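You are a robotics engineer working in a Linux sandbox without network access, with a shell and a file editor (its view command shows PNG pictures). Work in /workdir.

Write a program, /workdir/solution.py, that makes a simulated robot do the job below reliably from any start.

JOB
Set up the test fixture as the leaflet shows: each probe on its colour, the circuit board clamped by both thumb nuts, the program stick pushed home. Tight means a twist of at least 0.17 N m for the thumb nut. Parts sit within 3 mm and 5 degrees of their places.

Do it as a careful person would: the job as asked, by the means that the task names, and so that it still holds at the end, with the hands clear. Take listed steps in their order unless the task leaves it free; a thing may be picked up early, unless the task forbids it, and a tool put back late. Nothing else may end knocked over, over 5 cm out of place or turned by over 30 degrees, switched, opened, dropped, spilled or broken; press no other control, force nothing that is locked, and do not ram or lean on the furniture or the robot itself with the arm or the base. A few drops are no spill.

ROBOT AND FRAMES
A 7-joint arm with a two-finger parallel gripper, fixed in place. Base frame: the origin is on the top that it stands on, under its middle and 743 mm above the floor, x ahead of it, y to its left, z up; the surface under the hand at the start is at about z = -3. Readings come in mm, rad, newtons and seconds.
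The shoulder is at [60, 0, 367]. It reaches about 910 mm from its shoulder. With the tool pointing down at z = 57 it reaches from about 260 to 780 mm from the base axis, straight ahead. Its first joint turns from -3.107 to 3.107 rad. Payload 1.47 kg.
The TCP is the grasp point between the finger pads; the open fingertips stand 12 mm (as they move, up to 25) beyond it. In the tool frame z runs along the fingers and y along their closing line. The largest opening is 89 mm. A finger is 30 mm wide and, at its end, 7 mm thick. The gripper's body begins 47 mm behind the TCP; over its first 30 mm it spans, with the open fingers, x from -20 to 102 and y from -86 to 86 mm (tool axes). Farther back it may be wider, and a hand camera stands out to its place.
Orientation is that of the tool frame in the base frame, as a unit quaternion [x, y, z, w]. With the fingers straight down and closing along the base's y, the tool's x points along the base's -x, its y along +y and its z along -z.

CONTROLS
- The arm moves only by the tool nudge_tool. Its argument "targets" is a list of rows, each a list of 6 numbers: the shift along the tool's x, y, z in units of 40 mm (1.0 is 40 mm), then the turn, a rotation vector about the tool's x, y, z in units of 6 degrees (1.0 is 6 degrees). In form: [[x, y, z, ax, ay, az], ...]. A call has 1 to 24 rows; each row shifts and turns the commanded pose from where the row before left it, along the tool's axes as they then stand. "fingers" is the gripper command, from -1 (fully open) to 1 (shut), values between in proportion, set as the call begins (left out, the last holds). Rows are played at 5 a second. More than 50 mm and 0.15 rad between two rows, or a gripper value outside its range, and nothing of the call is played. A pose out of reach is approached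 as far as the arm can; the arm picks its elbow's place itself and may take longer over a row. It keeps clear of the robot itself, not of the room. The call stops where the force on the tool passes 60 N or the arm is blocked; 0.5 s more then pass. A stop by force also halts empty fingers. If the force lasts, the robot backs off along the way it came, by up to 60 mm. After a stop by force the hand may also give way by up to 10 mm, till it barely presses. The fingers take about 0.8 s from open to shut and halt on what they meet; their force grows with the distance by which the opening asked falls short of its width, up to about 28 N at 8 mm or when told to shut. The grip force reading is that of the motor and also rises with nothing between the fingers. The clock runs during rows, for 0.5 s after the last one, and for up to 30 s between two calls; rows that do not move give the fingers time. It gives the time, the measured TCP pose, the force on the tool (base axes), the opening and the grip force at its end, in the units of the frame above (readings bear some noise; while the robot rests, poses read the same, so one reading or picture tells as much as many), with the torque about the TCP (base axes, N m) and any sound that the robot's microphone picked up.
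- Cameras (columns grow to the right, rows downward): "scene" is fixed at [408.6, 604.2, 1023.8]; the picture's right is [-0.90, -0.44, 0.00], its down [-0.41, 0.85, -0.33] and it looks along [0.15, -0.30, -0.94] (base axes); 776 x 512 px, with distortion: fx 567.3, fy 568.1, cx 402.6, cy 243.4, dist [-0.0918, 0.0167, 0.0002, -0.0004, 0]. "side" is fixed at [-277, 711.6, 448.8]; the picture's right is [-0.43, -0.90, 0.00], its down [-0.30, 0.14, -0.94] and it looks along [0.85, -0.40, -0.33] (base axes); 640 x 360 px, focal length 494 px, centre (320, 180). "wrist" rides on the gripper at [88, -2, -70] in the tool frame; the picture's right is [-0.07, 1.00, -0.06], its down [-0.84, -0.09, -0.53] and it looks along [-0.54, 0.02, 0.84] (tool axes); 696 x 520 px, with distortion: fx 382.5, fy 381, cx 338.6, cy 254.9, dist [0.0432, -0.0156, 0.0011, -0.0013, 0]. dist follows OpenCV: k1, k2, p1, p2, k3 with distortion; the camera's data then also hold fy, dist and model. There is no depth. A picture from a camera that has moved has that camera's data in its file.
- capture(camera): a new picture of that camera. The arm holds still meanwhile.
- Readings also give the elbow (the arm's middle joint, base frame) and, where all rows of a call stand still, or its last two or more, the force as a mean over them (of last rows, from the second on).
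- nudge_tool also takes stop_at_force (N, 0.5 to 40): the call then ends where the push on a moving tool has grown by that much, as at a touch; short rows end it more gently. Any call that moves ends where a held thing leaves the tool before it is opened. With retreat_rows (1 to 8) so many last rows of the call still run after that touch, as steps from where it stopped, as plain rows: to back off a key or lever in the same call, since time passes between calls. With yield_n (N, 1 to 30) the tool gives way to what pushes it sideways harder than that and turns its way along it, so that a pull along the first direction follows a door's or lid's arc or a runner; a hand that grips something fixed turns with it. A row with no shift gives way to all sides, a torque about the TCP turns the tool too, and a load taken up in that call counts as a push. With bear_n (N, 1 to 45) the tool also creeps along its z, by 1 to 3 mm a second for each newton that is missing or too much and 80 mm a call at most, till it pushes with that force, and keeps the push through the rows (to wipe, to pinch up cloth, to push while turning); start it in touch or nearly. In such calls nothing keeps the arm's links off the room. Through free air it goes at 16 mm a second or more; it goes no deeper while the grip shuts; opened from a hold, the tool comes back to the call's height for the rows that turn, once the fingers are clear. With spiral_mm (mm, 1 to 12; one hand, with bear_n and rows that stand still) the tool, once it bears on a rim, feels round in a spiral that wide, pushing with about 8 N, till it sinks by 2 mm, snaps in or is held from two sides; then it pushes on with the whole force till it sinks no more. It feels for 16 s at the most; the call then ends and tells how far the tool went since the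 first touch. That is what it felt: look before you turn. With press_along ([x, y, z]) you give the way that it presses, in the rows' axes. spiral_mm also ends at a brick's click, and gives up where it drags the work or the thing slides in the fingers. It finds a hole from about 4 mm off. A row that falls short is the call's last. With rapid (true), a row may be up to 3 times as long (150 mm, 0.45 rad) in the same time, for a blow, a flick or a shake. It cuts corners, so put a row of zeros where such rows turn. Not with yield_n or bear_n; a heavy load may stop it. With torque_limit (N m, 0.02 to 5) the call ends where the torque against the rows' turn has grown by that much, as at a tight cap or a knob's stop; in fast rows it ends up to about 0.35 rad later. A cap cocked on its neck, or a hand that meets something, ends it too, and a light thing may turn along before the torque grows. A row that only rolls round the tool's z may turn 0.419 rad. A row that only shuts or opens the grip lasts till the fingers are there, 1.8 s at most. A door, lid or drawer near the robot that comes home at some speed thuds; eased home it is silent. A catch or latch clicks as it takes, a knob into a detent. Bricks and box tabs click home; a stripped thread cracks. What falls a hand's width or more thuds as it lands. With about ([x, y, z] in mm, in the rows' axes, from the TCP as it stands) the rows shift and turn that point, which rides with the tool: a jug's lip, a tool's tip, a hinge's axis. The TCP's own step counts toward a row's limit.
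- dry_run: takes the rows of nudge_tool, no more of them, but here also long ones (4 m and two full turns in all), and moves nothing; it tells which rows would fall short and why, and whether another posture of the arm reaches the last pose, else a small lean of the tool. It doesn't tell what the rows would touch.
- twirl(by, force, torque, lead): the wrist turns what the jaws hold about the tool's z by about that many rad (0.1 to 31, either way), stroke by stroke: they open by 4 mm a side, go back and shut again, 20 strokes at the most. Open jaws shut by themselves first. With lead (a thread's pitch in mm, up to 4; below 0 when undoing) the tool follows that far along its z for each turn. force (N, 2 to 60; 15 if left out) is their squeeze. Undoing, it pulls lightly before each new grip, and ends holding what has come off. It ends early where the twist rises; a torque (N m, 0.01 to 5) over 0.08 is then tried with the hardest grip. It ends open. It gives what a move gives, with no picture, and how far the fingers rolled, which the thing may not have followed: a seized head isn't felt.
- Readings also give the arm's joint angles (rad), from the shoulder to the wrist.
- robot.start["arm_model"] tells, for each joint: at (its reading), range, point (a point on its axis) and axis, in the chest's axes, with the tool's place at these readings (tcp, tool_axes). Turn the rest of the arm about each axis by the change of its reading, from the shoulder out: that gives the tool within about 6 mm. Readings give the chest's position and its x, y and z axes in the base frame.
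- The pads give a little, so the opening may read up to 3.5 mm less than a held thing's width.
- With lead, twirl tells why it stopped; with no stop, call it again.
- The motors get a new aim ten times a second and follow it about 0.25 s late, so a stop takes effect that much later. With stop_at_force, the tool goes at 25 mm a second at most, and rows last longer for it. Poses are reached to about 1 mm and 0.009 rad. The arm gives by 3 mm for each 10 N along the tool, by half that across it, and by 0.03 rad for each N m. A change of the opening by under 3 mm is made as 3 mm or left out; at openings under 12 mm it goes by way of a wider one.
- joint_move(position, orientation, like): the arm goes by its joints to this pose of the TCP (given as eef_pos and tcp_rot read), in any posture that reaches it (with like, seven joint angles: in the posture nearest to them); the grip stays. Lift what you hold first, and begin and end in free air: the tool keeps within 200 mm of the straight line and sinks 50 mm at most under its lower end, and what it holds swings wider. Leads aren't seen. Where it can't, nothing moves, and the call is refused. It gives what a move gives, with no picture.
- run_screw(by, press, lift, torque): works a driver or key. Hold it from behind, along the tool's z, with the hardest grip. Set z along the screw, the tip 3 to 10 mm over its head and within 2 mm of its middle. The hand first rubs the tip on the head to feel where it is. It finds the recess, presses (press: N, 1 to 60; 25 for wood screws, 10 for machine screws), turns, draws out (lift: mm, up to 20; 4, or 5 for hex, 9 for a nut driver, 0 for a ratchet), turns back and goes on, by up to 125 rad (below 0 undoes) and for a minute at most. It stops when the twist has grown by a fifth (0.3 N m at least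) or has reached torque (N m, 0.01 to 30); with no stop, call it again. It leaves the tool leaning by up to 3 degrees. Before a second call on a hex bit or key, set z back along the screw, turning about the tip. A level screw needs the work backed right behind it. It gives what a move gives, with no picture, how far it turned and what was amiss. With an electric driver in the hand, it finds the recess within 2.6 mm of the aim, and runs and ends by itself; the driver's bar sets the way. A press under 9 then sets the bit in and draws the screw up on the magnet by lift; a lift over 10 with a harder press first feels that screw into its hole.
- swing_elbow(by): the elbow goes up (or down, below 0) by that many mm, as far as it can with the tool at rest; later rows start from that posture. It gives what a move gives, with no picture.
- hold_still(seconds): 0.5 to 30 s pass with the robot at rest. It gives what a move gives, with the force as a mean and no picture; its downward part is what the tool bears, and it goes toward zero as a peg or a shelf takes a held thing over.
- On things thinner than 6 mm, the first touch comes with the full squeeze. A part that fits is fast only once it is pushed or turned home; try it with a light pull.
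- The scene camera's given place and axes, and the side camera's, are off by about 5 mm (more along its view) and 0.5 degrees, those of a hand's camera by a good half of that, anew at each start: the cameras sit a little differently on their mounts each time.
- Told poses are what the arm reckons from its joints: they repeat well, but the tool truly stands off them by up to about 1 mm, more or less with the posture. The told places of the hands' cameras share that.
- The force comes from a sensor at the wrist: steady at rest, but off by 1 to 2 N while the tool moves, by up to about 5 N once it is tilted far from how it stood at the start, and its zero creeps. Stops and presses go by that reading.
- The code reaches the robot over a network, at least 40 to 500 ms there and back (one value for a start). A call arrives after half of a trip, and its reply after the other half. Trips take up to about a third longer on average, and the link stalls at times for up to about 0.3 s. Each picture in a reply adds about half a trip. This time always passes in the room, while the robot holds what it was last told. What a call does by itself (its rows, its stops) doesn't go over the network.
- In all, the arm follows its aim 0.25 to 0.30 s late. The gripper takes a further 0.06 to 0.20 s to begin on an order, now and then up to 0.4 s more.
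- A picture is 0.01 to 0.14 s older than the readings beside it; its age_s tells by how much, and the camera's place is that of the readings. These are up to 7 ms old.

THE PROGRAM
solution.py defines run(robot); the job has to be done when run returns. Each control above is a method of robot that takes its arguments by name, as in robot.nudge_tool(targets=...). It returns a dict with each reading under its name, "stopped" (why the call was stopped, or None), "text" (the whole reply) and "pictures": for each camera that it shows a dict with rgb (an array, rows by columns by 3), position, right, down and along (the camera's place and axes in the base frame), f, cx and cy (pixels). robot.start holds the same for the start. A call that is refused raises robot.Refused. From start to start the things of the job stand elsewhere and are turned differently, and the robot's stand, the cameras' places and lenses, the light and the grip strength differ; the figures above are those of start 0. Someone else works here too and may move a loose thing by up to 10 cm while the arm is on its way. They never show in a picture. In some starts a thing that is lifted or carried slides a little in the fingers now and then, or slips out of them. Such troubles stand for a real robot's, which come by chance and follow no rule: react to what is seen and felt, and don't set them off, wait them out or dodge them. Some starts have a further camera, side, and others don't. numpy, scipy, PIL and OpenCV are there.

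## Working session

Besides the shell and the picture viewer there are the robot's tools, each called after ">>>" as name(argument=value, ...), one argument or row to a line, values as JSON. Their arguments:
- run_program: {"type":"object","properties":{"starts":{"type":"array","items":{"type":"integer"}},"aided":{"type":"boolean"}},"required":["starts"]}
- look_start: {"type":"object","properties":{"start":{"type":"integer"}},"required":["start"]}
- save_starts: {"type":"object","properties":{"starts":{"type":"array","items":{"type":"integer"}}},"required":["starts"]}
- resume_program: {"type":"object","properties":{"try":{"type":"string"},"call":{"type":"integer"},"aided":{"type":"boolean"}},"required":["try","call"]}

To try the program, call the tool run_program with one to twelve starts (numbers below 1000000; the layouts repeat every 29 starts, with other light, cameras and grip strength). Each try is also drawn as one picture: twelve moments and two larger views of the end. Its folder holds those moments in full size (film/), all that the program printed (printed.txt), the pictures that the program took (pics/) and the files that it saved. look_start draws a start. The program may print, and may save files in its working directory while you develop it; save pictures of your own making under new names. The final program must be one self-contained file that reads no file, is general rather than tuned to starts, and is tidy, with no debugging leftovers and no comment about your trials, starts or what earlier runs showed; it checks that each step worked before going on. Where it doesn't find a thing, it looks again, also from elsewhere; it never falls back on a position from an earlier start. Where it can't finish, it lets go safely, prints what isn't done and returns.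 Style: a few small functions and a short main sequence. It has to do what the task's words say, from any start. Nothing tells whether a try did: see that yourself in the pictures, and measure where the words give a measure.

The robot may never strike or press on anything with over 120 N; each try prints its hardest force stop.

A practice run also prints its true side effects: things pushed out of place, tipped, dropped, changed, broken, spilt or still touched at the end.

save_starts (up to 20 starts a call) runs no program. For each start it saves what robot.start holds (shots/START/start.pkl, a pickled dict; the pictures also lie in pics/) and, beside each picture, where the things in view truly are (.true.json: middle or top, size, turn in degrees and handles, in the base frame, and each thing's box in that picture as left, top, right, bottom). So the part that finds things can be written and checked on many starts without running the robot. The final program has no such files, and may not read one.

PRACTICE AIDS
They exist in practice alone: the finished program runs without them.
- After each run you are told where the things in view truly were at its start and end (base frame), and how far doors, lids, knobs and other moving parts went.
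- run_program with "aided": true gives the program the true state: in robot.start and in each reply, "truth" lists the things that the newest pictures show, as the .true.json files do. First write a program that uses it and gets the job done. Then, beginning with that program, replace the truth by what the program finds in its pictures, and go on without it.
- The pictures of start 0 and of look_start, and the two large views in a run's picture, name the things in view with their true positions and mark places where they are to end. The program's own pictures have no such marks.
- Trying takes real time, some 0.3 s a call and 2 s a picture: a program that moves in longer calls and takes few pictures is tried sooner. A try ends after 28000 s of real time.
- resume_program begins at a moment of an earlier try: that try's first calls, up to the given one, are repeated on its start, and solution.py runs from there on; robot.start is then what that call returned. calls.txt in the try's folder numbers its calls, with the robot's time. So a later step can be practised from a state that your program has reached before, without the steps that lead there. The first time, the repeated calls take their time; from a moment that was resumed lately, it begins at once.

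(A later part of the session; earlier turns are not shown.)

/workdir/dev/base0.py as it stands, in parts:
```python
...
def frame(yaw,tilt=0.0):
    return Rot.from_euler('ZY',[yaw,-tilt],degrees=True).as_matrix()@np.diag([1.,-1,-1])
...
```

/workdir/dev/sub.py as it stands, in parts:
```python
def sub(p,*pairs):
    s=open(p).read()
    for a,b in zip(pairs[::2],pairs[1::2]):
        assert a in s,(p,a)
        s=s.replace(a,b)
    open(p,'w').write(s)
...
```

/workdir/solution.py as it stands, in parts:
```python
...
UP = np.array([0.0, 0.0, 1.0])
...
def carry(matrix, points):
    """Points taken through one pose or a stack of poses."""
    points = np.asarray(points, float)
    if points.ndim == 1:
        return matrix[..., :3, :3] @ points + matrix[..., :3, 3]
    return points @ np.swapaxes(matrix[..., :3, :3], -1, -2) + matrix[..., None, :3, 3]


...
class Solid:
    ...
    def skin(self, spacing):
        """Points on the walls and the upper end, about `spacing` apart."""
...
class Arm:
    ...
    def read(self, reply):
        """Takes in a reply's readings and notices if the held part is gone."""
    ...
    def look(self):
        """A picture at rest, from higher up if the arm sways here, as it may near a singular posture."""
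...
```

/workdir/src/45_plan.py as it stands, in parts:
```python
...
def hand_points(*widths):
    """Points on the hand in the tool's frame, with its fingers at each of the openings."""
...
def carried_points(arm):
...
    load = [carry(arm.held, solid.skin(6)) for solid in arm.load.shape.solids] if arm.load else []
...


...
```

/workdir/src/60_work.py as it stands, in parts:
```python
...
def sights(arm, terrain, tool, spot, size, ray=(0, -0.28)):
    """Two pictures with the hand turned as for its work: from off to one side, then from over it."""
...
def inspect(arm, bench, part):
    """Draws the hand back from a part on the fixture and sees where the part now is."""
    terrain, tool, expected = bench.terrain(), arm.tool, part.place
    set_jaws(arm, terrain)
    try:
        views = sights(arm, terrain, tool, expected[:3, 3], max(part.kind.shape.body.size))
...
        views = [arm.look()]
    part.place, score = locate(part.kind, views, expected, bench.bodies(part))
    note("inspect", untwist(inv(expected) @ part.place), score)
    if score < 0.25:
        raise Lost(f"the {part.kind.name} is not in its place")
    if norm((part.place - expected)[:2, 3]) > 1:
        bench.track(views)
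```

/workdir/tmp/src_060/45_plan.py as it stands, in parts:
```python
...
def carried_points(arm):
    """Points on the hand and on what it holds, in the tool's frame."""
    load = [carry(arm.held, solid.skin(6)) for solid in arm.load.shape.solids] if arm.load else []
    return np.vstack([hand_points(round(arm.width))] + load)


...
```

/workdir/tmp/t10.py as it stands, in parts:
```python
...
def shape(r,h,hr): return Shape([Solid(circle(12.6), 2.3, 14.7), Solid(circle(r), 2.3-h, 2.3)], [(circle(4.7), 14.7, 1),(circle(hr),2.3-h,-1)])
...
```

View /workdir/tmp/a.png

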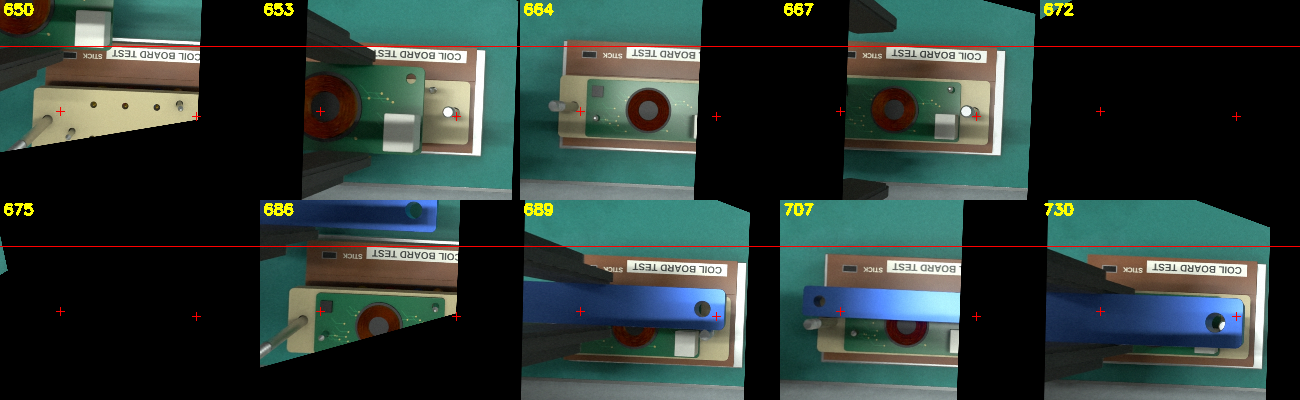

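```bash
cd /workdir; grep -n "carried_points" src/*.py | cut -c1-140; python - <<'EOF'
import sys; sys.path.insert(0,'dev')
from sub import sub
sub('src/45_plan.py','''    """Points on the hand and on what it holds, in the tool's frame."""
    load = [carry(arm.held, solid.skin(6)) for solid in arm.load.shape.solids] if arm.load else []
    return np.vstack([hand_points(round(arm.width))] + load)
''','''    """Points on the hand and on what it holds, also if that slides along the fingers, in the tool's frame."""
    load = [carry(arm.held, solid.skin(6)) for solid in arm.load.shape.solids] if arm.load else []
    return np.vstack([hand_points(round(arm.width))] + load + [points + 11 * UP for points in load])
''')
sub('src/60_work.py','''    views = sights(arm, terrain, tool, expected[:3, 3], max(part.kind.shape.body.size))
    part.place, score''','''    try:
        views = sights(arm, terrain, tool, expected[:3, 3], max(part.kind.shape.body.size))
    except Blocked:
        views = [arm.look()]
    part.place, score''')
EOF
python dev/final.py | head -4; cp solution.py tmp/final_064.py; rm -rf tmp/src_064; cp -r src tmp/src_064; diff tmp/final_060.py solution.py
```

```text
src/45_plan.py:59:def carried_points(arm):
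src/45_plan.py:78:    points, goal = carried_points(arm), (end, arm.chain.solve(end))
src/45_plan.py:98:    points = carried_points(arm)
src/50_bench.py:45:    travel(arm, terrain, eased(arm, terrain.above(tool, carried_points(arm)))[0])
src/50_bench.py:113:    costs = terrain.cost(tools, carried_points(arm)) + (aside / 60) ** 2 + abs(choices) @ [1 / 60, 0, 1 / 100]
src/60_work.py:5:    points, views = carried_points(arm), []
unused ['run']
unused methods []
1925 lines; long: []
no doc: ['shifted', 'unit', 'wrap', 'heading_of', 'circle', 'rectangle', 'tip_corners', 'Part', 'is_upright', 'let_go', 'run', 'width', 'turns', 'smooth', 'field', 'project', 'misfit', 'cells', 'index', 'height', 'rows', 'go', 'rise', 'open_to', 'joint_move', 'layer', 'place_in', 'misfit', 'evidence', 'edges', 'parts', 'terrain', 'misfit', 'rank']
235c235
<               GREY, 36, STUD_TOP, 35, (Handle([0], (3.5, 6, -8, -16)), Handle([0], (-6, 4), ENDWISE, 10)), True)
---
>               GREY, 36, STUD_TOP, 42, (Handle([0], (3.5, 6, -8, -16)), Handle([0], (-6, 4), ENDWISE, 10)), True)
839c839
<     """Points on the hand and on what it holds, in the tool's frame."""
---
>     """Points on the hand and on what it holds, also if that slides along the fingers, in the tool's frame."""
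841c841
<     return np.vstack([hand_points(round(arm.width))] + load)
---
>     return np.vstack([hand_points(round(arm.width))] + load + [points + 11 * UP for points in load])
1644c1644,1645
<         if arm.height < floor + (8 if kind is STICK else 1.8):
---
>         gap = arm.height - tool[2, 3]
>         if gap < short + (8 if kind is STICK else 1.8) or not free and gap < kind.drop:
1646c1647
<         if not free and arm.height > tool[2, 3] + min(kind.entry / 2, 4):
---
>         if not free and gap > min(kind.entry / 2, 4):
1684a1686
>     bench.shunned.append(tool)
1685a1688
>     bench.shunned.pop()
1692c1695,1698
<     views = sights(arm, terrain, tool, expected[:3, 3], max(part.kind.shape.body.size))
---
>     try:
>         views = sights(arm, terrain, tool, expected[:3, 3], max(part.kind.shape.body.size))
>     except Blocked:
>         views = [arm.look()]
```

>>> run_program(
  starts=[1084,1085,1086,1087,1088,1089,1090,1091,1092,1093],
)

```text
start 1084: the program ran to its end; ended at 1428 s after 881 calls; force stops 0; side effects: none; picture: runs/064_start1084/film.png
truly, at the start (base frame, mm): red probe middle [689.0, 115.0, 24.0], turned -27.0 degrees; yellow probe middle [826.0, 147.0, 26.0], turned -156.0 degrees; blue probe middle [780.0, 145.0, 26.0], turned 106.0 degrees; blue probe middle [734.0, 143.0, 26.0], turned 37.0 degrees; red probe middle [686.0, 191.0, 26.0], turned 167.0 degrees; yellow probe middle [732.0, 193.0, 26.0], turned -106.0 degrees; locating pin middle [771.0, 221.0, 28.0], turned -31.0 degrees; locating pin middle [823.0, 197.0, 30.0], turned 178.0 degrees; spacer sleeve middle [543.0, -85.0, 4.0], turned 131.0 degrees; spacer sleeve middle [475.0, 180.0, 16.0], turned 162.0 degrees; carrier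 plate middle [765.0, 7.0, 23.0], turned 15.0 degrees; circuit board middle [293.0, -21.0, 27.0], turned -177.0 degrees; clamp bridge middle [290.0, 68.0, 22.0], turned 163.0 degrees; thumb nut middle [511.0, 207.0, 16.0], turned 177.0 degrees; thumb nut middle [408.0, 151.0, 16.0], turned 84.0 degrees; program stick middle [390.0, 13.0, 15.0], turned 22.0 degrees
truly, at the end (base frame, mm): red probe middle [550.0, 0.0, 36.0], turned -43.0 degrees; yellow probe middle [493.0, 27.0, 36.0], turned -161.0 degrees; blue probe middle [549.0, 29.0, 36.0], turned 121.0 degrees; blue probe middle [494.0, -3.0, 36.0], turned 35.0 degrees; red probe middle [521.0, 28.0, 36.0], turned 146.0 degrees; yellow probe middle [522.0, -2.0, 36.0], turned -95.0 degrees; locating pin middle [476.0, 1.0, 40.0], turned -95.0 degrees; locating pin middle [569.0, 34.0, 40.0], turned 128.0 degrees; spacer sleeve middle [454.0, 9.0, 40.0], turned 39.0 degrees; spacer sleeve middle [590.0, 17.0, 40.0], turned 122.0 degrees; carrier plate middle [522.0, 13.0, 49.0], turned -177.0 degrees; circuit board middle [522.0, 12.0, 58.0], turned -177.0 degrees; clamp bridge middle [522.0, 13.0, 66.0], turned -177.0 degrees; thumb nut middle [454.0, 10.0, 86.0], turned -170.0 degrees; thumb nut middle [589.0, 17.0, 87.0], turned -179.0 degrees; program stick middle [457.0, 63.0, 45.0], turned 3.0 degrees
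The fixture is set up.

start 1085: the program ran to its end; ended at 1773 s after 1032 calls; force stops 0; side effects: none; picture: runs/064_start1085/film.png
truly, at the start (base frame, mm): red probe middle [548.0, 533.0, 25.0], turned 41.0 degrees; yellow probe middle [616.0, 528.0, 25.0], turned 136.0 degrees; blue probe middle [582.0, 565.0, 25.0], turned 40.0 degrees; blue probe middle [606.0, 489.0, 25.0], turned 143.0 degrees; red probe middle [549.0, 465.0, 25.0], turned 144.0 degrees; yellow probe middle [481.0, 470.0, 25.0], turned 90.0 degrees; locating pin middle [515.0, 434.0, 29.0], turned 116.0 degrees; locating pin middle [515.0, 502.0, 29.0], turned -67.0 degrees; spacer sleeve middle [318.0, 339.0, 14.0], turned 2.0 degrees; spacer sleeve middle [474.0, 133.0, 14.0], turned -106.0 degrees; carrier plate middle [660.0, 380.0, 22.0], turned -131.0 degrees; circuit board middle [322.0, 53.0, 26.0], turned -137.0 degrees; clamp bridge middle [256.0, 111.0, 20.0], turned 42.0 degrees; thumb nut middle [339.0, 329.0, 15.0], turned -168.0 degrees; thumb nut middle [279.0, 287.0, 15.0], turned -154.0 degrees; program stick middle [271.0, 224.0, 13.0], turned -96.0 degrees
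truly, at the end (base frame, mm): red probe middle [467.0, 240.0, 35.0], turned 15.0 degrees; yellow probe middle [447.0, 221.0, 35.0], turned -3.0 degrees; blue probe middle [488.0, 259.0, 35.0], turned 20.0 degrees; blue probe middle [467.0, 199.0, 35.0], turned -15.0 degrees; red probe middle [508.0, 238.0, 35.0], turned 126.0 degrees; yellow probe middle [487.0, 218.0, 35.0], turned 122.0 degrees; locating pin middle [500.0, 276.0, 39.0], turned -172.0 degrees; locating pin middle [450.0, 192.0, 39.0], turned -33.0 degrees; spacer sleeve middle [427.0, 184.0, 38.0], turned 34.0 degrees; spacer sleeve middle [527.0, 276.0, 38.0], turned -28.0 degrees; carrier plate middle [478.0, 229.0, 48.0], turned -137.0 degrees; circuit board middle [478.0, 229.0, 56.0], turned -137.0 degrees; clamp bridge middle [477.0, 229.0, 65.0], turned 42.0 degrees; thumb nut middle [427.0, 183.0, 85.0], turned -163.0 degrees; thumb nut middle [527.0, 276.0, 85.0], turned -77.0 degrees; program stick middle [396.0, 226.0, 44.0], turned 42.0 degrees
Setback: the program stick is not where it was seen
The fixture is set up.

start 1086: the program ran to its end; ended at 1418 s after 825 calls; force stops 0; side effects: none; picture: runs/064_start1086/film.png
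truly, at the start (base frame, mm): red probe middle [773.0, 254.0, 29.0], turned -64.0 degrees; yellow probe middle [727.0, 254.0, 29.0], turned 157.0 degrees; blue probe middle [774.0, 204.0, 29.0], turned 88.0 degrees; blue probe middle [609.0, 267.0, 27.0], turned 33.0 degrees; red probe middle [681.0, 254.0, 29.0], turned 117.0 degrees; yellow probe middle [682.0, 204.0, 29.0], turned -105.0 degrees; locating pin middle [728.0, 204.0, 33.0], turned -127.0 degrees; locating pin middle [636.0, 204.0, 33.0], turned -160.0 degrees; spacer sleeve middle [525.0, 286.0, 18.0], turned 147.0 degrees; spacer sleeve middle [387.0, 281.0, 18.0], turned 151.0 degrees; carrier plate middle [708.0, 69.0, 26.0], turned 31.0 degrees; circuit board middle [235.0, 58.0, 30.0], turned -180.0 degrees; clamp bridge middle [265.0, 193.0, 24.0], turned 169.0 degrees; thumb nut middle [355.0, 238.0, 19.0], turned 7.0 degrees; thumb nut middle [289.0, 251.0, 19.0], turned 87.0 degrees; program stick middle [247.0, 271.0, 17.0], turned -138.0 degrees
truly, at the end (base frame, mm): red probe middle [470.0, 96.0, 39.0], turned -75.0 degrees; yellow probe middle [442.0, 95.0, 39.0], turned 135.0 degrees; blue probe middle [498.0, 95.0, 39.0], turned 95.0 degrees; blue probe middle [442.0, 65.0, 39.0], turned 15.0 degrees; red probe middle [498.0, 66.0, 39.0], turned 109.0 degrees; yellow probe middle [470.0, 65.0, 39.0], turned -86.0 degrees; locating pin middle [424.0, 71.0, 43.0], turned 15.0 degrees; locating pin middle [518.0, 99.0, 43.0], turned -111.0 degrees; spacer sleeve middle [402.0, 80.0, 42.0], turned 103.0 degrees; spacer sleeve middle [538.0, 81.0, 42.0], turned 92.0 degrees; carrier plate middle [469.0, 80.0, 52.0], turned 180.0 degrees; circuit board middle [470.0, 80.0,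 60.0], turned 180.0 degrees; clamp bridge middle [470.0, 80.0, 69.0], turned 0.0 degrees; thumb nut middle [538.0, 80.0, 89.0], turned 96.0 degrees; thumb nut middle [402.0, 81.0, 89.0], turned 141.0 degrees; program stick middle [408.0, 134.0, 48.0], turned 0.0 degrees
Setback: there is no clear way for the arm
The fixture is set up.

start 1087: the program ran to its end; ended at 1352 s after 867 calls; force stops 0; side effects: none; picture: runs/064_start1087/film.png
truly, at the start (base frame, mm): red probe middle [753.0, 109.0, 20.0], turned -74.0 degrees; yellow probe middle [708.0, 114.0, 20.0], turned -103.0 degrees; blue probe middle [712.0, 164.0, 20.0], turned -150.0 degrees; blue probe middle [804.0, 155.0, 20.0], turned -81.0 degrees; red probe middle [799.0, 105.0, 20.0], turned 21.0 degrees; yellow probe middle [658.0, 97.0, 19.0], turned -99.0 degrees; locating pin middle [667.0, 168.0, 24.0], turned 174.0 degrees; locating pin middle [758.0, 159.0, 24.0], turned 176.0 degrees; spacer sleeve middle [362.0, 106.0, 9.0], turned -45.0 degrees; spacer sleeve middle [292.0, -44.0, 9.0], turned 23.0 degrees; carrier plate middle [721.0, -24.0, 17.0], turned 145.0 degrees; circuit board middle [248.0, 13.0, 21.0], turned 174.0 degrees; clamp bridge middle [257.0, 102.0, 15.0], turned -6.0 degrees; thumb nut middle [440.0, 214.0, 10.0], turned -153.0 degrees; thumb nut middle [393.0, 202.0, 10.0], turned 42.0 degrees; program stick middle [297.0, 155.0, 8.0], turned -70.0 degrees
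truly, at the end (base frame, mm): red probe middle [509.0, -7.0, 30.0], turned -81.0 degrees; yellow probe middle [481.0, -4.0, 30.0], turned -79.0 degrees; blue probe middle [453.0, -2.0, 30.0], turned -151.0 degrees; blue probe middle [511.0, 23.0, 30.0], turned -83.0 degrees; red probe middle [483.0, 25.0, 30.0], turned 14.0 degrees; yellow probe middle [456.0, 28.0, 30.0], turned -113.0 degrees; locating pin middle [531.0, 25.0, 34.0], turned -140.0 degrees; locating pin middle [435.0, 5.0, 34.0], turned -50.0 degrees; spacer sleeve middle [549.0, 4.0, 33.0], turned -69.0 degrees; spacer sleeve middle [415.0, 17.0, 33.0], turned -86.0 degrees; carrier plate middle [482.0, 10.0, 43.0], turned 175.0 degrees; circuit board middle [482.0, 10.0, 51.0], turned 175.0 degrees; clamp bridge middle [482.0, 10.0, 60.0], turned -5.0 degrees; thumb nut middle [414.0, 17.0, 80.0], turned -136.0 degrees; thumb nut middle [550.0, 4.0, 80.0], turned 124.0 degrees; program stick middle [425.0, 69.0, 39.0], turned -5.0 degrees
The fixture is set up.

start 1088: the program ran to its end; ended at 1454 s after 1020 calls; force stops 0; side effects: none; picture: runs/064_start1088/film.png
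truly, at the start (base frame, mm): red probe middle [794.0, 197.0, 25.0], turned -10.0 degrees; yellow probe middle [744.0, 151.0, 25.0], turned 129.0 degrees; blue probe middle [702.0, 204.0, 25.0], turned -111.0 degrees; blue probe middle [652.0, 158.0, 25.0], turned -38.0 degrees; red probe middle [698.0, 154.0, 25.0], turned -32.0 degrees; yellow probe middle [656.0, 208.0, 25.0], turned -90.0 degrees; locating pin middle [748.0, 201.0, 30.0], turned -76.0 degrees; locating pin middle [790.0, 147.0, 30.0], turned 117.0 degrees; spacer sleeve middle [409.0, 259.0, 15.0], turned 33.0 degrees; spacer sleeve middle [500.0, 252.0, 15.0], turned 50.0 degrees; carrier plate middle [709.0, 13.0, 23.0], turned -177.0 degrees; circuit board middle [228.0, 50.0, 26.0], turned -10.0 degrees; clamp bridge middle [246.0, 144.0, 21.0], turned -4.0 degrees; thumb nut middle [447.0, 203.0, 16.0], turned 119.0 degrees; thumb nut middle [356.0, 229.0, 16.0], turned 63.0 degrees; program stick middle [310.0, 222.0, 14.0], turned 14.0 degrees
truly, at the end (base frame, mm): red probe middle [477.0, 63.0, 35.0], turned -17.0 degrees; yellow probe middle [450.0, 66.0, 35.0], turned 109.0 degrees; blue probe middle [505.0, 61.0, 35.0], turned -126.0 degrees; blue probe middle [447.0, 36.0, 35.0], turned -19.0 degrees; red probe middle [503.0, 32.0, 35.0], turned -40.0 degrees; yellow probe middle [475.0, 33.0, 35.0], turned -70.0 degrees; locating pin middle [525.0, 64.0, 40.0], turned -165.0 degrees; locating pin middle [429.0, 44.0, 40.0], turned 78.0 degrees; spacer sleeve middle [544.0, 44.0, 39.0], turned -27.0 degrees; spacer sleeve middle [408.0, 54.0, 39.0], turned 8.0 degrees; carrier plate middle [476.0, 49.0, 48.0], turned 176.0 degrees; circuit board middle [476.0, 49.0,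 57.0], turned 175.0 degrees; clamp bridge middle [477.0, 48.0, 65.0], turned -4.0 degrees; thumb nut middle [544.0, 43.0, 86.0], turned -144.0 degrees; thumb nut middle [408.0, 54.0, 86.0], turned 81.0 degrees; program stick middle [419.0, 106.0, 45.0], turned -4.0 degrees
Setback: the locating pin slipped out of the fingers
Setback: the thumb nut is not where it was seen
The fixture is set up.

start 1089: the program ran to its end; ended at 1425 s after 918 calls; force stops 0; side effects: none; picture: runs/064_start1089/film.png
truly, at the start (base frame, mm): red probe middle [691.0, 180.0, 22.0], turned -114.0 degrees; yellow probe middle [689.0, 230.0, 22.0], turned 133.0 degrees; blue probe middle [620.0, 225.0, 22.0], turned -144.0 degrees; blue probe middle [737.0, 183.0, 22.0], turned -117.0 degrees; red probe middle [780.0, 235.0, 22.0], turned -145.0 degrees; yellow probe middle [645.0, 178.0, 22.0], turned -171.0 degrees; locating pin middle [783.0, 185.0, 26.0], turned -9.0 degrees; locating pin middle [735.0, 232.0, 26.0], turned -31.0 degrees; spacer sleeve middle [495.0, 229.0, 12.0], turned -35.0 degrees; spacer sleeve middle [439.0, 249.0, 12.0], turned -75.0 degrees; carrier plate middle [724.0, 51.0, 19.0], turned -176.0 degrees; circuit board middle [251.0, 14.0, 23.0], turned -177.0 degrees; clamp bridge middle [247.0, 104.0, 18.0], turned -26.0 degrees; thumb nut middle [394.0, 188.0, 12.0], turned 171.0 degrees; thumb nut middle [345.0, 100.0, 12.0], turned 116.0 degrees; program stick middle [329.0, 163.0, 11.0], turned 68.0 degrees
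truly, at the end (base frame, mm): red probe middle [513.0, 33.0, 32.0], turned -125.0 degrees; yellow probe middle [485.0, 32.0, 32.0], turned 150.0 degrees; blue probe middle [457.0, 31.0, 32.0], turned -132.0 degrees; blue probe middle [511.0, 64.0, 32.0], turned -100.0 degrees; red probe middle [483.0, 62.0, 32.0], turned -148.0 degrees; yellow probe middle [455.0, 60.0, 32.0], turned 177.0 degrees; locating pin middle [439.0, 36.0, 36.0], turned -36.0 degrees; locating pin middle [531.0, 69.0, 36.0], turned -51.0 degrees; spacer sleeve middle [416.0, 43.0, 35.0], turned -67.0 degrees; spacer sleeve middle [552.0, 51.0, 35.0], turned -127.0 degrees; carrier plate middle [485.0, 47.0, 45.0], turned -177.0 degrees; circuit board middle [485.0, 47.0, 54.0], turned -177.0 degrees; clamp bridge middle [485.0, 47.0, 62.0], turned 3.0 degrees; thumb nut middle [552.0, 50.0, 82.0], turned -99.0 degrees; thumb nut middle [416.0, 43.0, 82.0], turned 139.0 degrees; program stick middle [420.0, 97.0, 41.0], turned 4.0 degrees
The fixture is set up.

start 1090: the program ran to its end; ended at 1567 s after 892 calls; force stops 0; side effects: none; picture: runs/064_start1090/film.png
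truly, at the start (base frame, mm): red probe middle [791.0, 240.0, 25.0], turned -100.0 degrees; yellow probe middle [745.0, 239.0, 25.0], turned -179.0 degrees; blue probe middle [699.0, 238.0, 25.0], turned -179.0 degrees; blue probe middle [701.0, 188.0, 25.0], turned -179.0 degrees; red probe middle [793.0, 190.0, 25.0], turned -176.0 degrees; yellow probe middle [747.0, 189.0, 25.0], turned -179.0 degrees; locating pin middle [654.0, 237.0, 29.0], turned -71.0 degrees; locating pin middle [655.0, 187.0, 29.0], turned 26.0 degrees; spacer sleeve middle [305.0, 84.0, 14.0], turned 42.0 degrees; spacer sleeve middle [403.0, -10.0, 14.0], turned -174.0 degrees; carrier plate middle [729.0, 55.0, 22.0], turned 163.0 degrees; circuit board middle [257.0, 33.0, 26.0], turned -179.0 degrees; clamp bridge middle [302.0, 193.0, 20.0], turned -97.0 degrees; thumb nut middle [417.0, 249.0, 15.0], turned 63.0 degrees; thumb nut middle [399.0, 208.0, 15.0], turned -72.0 degrees; program stick middle [360.0, 174.0, 13.0], turned 46.0 degrees
truly, at the end (base frame, mm): red probe middle [491.0, 75.0, 35.0], turned -132.0 degrees; yellow probe middle [463.0, 75.0, 35.0], turned 175.0 degrees; blue probe middle [463.0, 45.0, 35.0], turned -176.0 degrees; blue probe middle [519.0, 76.0, 35.0], turned -173.0 degrees; red probe middle [520.0, 46.0, 35.0], turned 171.0 degrees; yellow probe middle [492.0, 46.0, 35.0], turned -152.0 degrees; locating pin middle [539.0, 80.0, 39.0], turned -24.0 degrees; locating pin middle [445.0, 50.0, 39.0], turned -7.0 degrees; spacer sleeve middle [560.0, 62.0, 38.0], turned -57.0 degrees; spacer sleeve middle [424.0, 58.0, 38.0], turned 79.0 degrees; carrier plate middle [491.0, 60.0, 48.0], turned -179.0 degrees; circuit board middle [491.0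, 60.0, 56.0], turned -179.0 degrees; clamp bridge middle [492.0, 60.0, 65.0], turned -179.0 degrees; thumb nut middle [559.0, 62.0, 85.0], turned 153.0 degrees; thumb nut middle [423.0, 59.0, 85.0], turned -57.0 degrees; program stick middle [428.0, 112.0, 44.0], turned 1.0 degrees
Setback: the circuit board slipped out of the fingers
The fixture is set up.

start 1091: the program ran to its end; ended at 1266 s after 826 calls; force stops 0; side effects: none; picture: runs/064_start1091/film.png
truly, at the start (base frame, mm): red probe middle [658.0, 257.0, 26.0], turned 164.0 degrees; yellow probe middle [708.0, 211.0, 26.0], turned 107.0 degrees; blue probe middle [754.0, 215.0, 26.0], turned 140.0 degrees; blue probe middle [795.0, 269.0, 26.0], turned -64.0 degrees; red probe middle [800.0, 219.0, 26.0], turned -175.0 degrees; yellow probe middle [704.0, 261.0, 26.0], turned 84.0 degrees; locating pin middle [749.0, 290.0, 28.0], turned 83.0 degrees; locating pin middle [662.0, 207.0, 30.0], turned -90.0 degrees; spacer sleeve middle [401.0, -11.0, 16.0], turned 127.0 degrees; spacer sleeve middle [536.0, 267.0, 16.0], turned 52.0 degrees; carrier plate middle [742.0, 74.0, 23.0], turned 161.0 degrees; circuit board middle [274.0, 30.0, 27.0], turned -175.0 degrees; clamp bridge middle [272.0, 122.0, 22.0], turned 0.0 degrees; thumb nut middle [384.0, 173.0, 16.0], turned -118.0 degrees; thumb nut middle [329.0, 241.0, 16.0], turned 54.0 degrees; program stick middle [304.0, 199.0, 15.0], turned 121.0 degrees
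truly, at the end (base frame, mm): red probe middle [535.0, 58.0, 36.0], turned 144.0 degrees; yellow probe middle [477.0, 83.0, 36.0], turned 98.0 degrees; blue probe middle [479.0, 53.0, 36.0], turned 143.0 degrees; blue probe middle [532.0, 88.0, 36.0], turned -39.0 degrees; red probe middle [505.0, 85.0, 36.0], turned -177.0 degrees; yellow probe middle [507.0, 56.0, 36.0], turned 104.0 degrees; locating pin middle [461.0, 57.0, 40.0], turned -91.0 degrees; locating pin middle [552.0, 93.0, 40.0], turned -29.0 degrees; spacer sleeve middle [438.0, 65.0, 40.0], turned 148.0 degrees; spacer sleeve middle [574.0, 77.0, 40.0], turned 7.0 degrees; carrier plate middle [507.0, 70.0, 49.0], turned -175.0 degrees; circuit board middle [506.0, 70.0, 58.0], turned -175.0 degrees; clamp bridge middle [506.0, 70.0, 66.0], turned 5.0 degrees; thumb nut middle [574.0, 76.0, 87.0], turned -57.0 degrees; thumb nut middle [438.0, 64.0, 86.0], turned 53.0 degrees; program stick middle [440.0, 118.0, 45.0], turned 4.0 degrees
The fixture is set up.

start 1092: the program ran to its end; ended at 1453 s after 919 calls; force stops 0; side effects: none; picture: runs/064_start1092/film.png
truly, at the start (base frame, mm): red probe middle [645.0, 281.0, 27.0], turned -91.0 degrees; yellow probe middle [737.0, 287.0, 27.0], turned -176.0 degrees; blue probe middle [783.0, 291.0, 27.0], turned -94.0 degrees; blue probe middle [695.0, 234.0, 27.0], turned -22.0 degrees; red probe middle [787.0, 241.0, 27.0], turned 96.0 degrees; yellow probe middle [691.0, 284.0, 27.0], turned 39.0 degrees; locating pin middle [741.0, 238.0, 31.0], turned 122.0 degrees; locating pin middle [649.0, 231.0, 31.0], turned -178.0 degrees; spacer sleeve middle [555.0, 18.0, 17.0], turned 72.0 degrees; spacer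 sleeve middle [293.0, 262.0, 17.0], turned -122.0 degrees; carrier plate middle [725.0, 101.0, 24.0], turned 28.0 degrees; circuit board middle [259.0, 57.0, 28.0], turned -176.0 degrees; clamp bridge middle [253.0, 147.0, 23.0], turned 23.0 degrees; thumb nut middle [426.0, 290.0, 17.0], turned 136.0 degrees; thumb nut middle [311.0, 224.0, 17.0], turned -180.0 degrees; program stick middle [243.0, 198.0, 16.0], turned -128.0 degrees
truly, at the end (base frame, mm): red probe middle [521.0, 82.0, 37.0], turned -91.0 degrees; yellow probe middle [463.0, 108.0, 37.0], turned 41.0 degrees; blue probe middle [519.0, 112.0, 37.0], turned -72.0 degrees; blue probe middle [465.0, 78.0, 37.0], turned -31.0 degrees; red probe middle [491.0, 110.0, 37.0], turned 90.0 degrees; yellow probe middle [493.0, 80.0, 37.0], turned 57.0 degrees; locating pin middle [447.0, 83.0, 41.0], turned 87.0 degrees; locating pin middle [539.0, 118.0, 41.0], turned -122.0 degrees; spacer sleeve middle [560.0, 101.0, 41.0], turned 29.0 degrees; spacer sleeve middle [425.0, 90.0, 41.0], turned -166.0 degrees; carrier plate middle [492.0, 95.0, 50.0], turned -176.0 degrees; circuit board middle [492.0, 95.0, 59.0], turned -176.0 degrees; clamp bridge middle [492.0, 95.0, 67.0], turned 4.0 degrees; thumb nut middle [424.0, 90.0, 87.0], turned 150.0 degrees; thumb nut middle [560.0, 101.0, 88.0], turned -91.0 degrees; program stick middle [426.0, 144.0, 46.0], turned 4.0 degrees
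Setback: the spacer sleeve has been moved
The fixture is set up.

start 1093: the program ran to its end; ended at 1320 s after 888 calls; force stops 0; side effects: none; picture: runs/064_start1093/film.png
truly, at the start (base frame, mm): red probe middle [838.0, 212.0, 26.0], turned 3.0 degrees; yellow probe middle [747.0, 204.0, 26.0], turned 56.0 degrees; blue probe middle [793.0, 208.0, 26.0], turned 49.0 degrees; blue probe middle [751.0, 155.0, 26.0], turned 66.0 degrees; red probe middle [842.0, 162.0, 26.0], turned 52.0 degrees; yellow probe middle [796.0, 158.0, 26.0], turned -157.0 degrees; locating pin middle [701.0, 201.0, 30.0], turned -29.0 degrees; locating pin middle [705.0, 151.0, 30.0], turned 14.0 degrees; spacer sleeve middle [533.0, -54.0, 15.0], turned -162.0 degrees; spacer sleeve middle [554.0, 215.0, 15.0], turned -89.0 degrees; carrier plate middle [783.0, 23.0, 23.0], turned 36.0 degrees; circuit board middle [317.0, -13.0, 27.0], turned 180.0 degrees; clamp bridge middle [316.0, 46.0, 21.0], turned -6.0 degrees; thumb nut middle [509.0, 218.0, 16.0], turned 73.0 degrees; thumb nut middle [342.0, 207.0, 16.0], turned 12.0 degrees; program stick middle [295.0, 103.0, 14.0], turned 70.0 degrees
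truly, at the end (base frame, mm): red probe middle [547.0, 30.0, 36.0], turned 1.0 degrees; yellow probe middle [550.0, 0.0, 36.0], turned -93.0 degrees; blue probe middle [575.0, 32.0, 36.0], turned 39.0 degrees; blue probe middle [522.0, -2.0, 36.0], turned 59.0 degrees; red probe middle [577.0, 2.0, 36.0], turned 50.0 degrees; yellow probe middle [519.0, 28.0, 36.0], turned -163.0 degrees; locating pin middle [504.0, 3.0, 40.0], turned -65.0 degrees; locating pin middle [595.0, 38.0, 40.0], turned 74.0 degrees; spacer sleeve middle [481.0, 10.0, 39.0], turned -78.0 degrees; spacer sleeve middle [617.0, 20.0, 39.0], turned -129.0 degrees; carrier plate middle [549.0, 15.0, 48.0], turned -176.0 degrees; circuit board middle [549.0, 15.0, 57.0], turned -176.0 degrees; clamp bridge middle [549.0, 15.0, 66.0], turned 4.0 degrees; thumb nut middle [616.0, 20.0, 86.0], turned 162.0 degrees; thumb nut middle [481.0, 10.0, 86.0], turned 16.0 degrees; program stick middle [483.0, 63.0, 45.0], turned 6.0 degrees
Setback: the thumb nut is not where it was seen
The fixture is set up.
```

```bash
cd /workdir && cmp solution.py tmp/final_064.py && echo SAME && python -c "import ast;ast.parse(open('solution.py').read());print('parses')" && wc -l solution.py && grep -nE "open\(|truth|imwrite|np\.load|pickle" solution.py | head
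```

```text
SAME
parses
1925 solution.py
```

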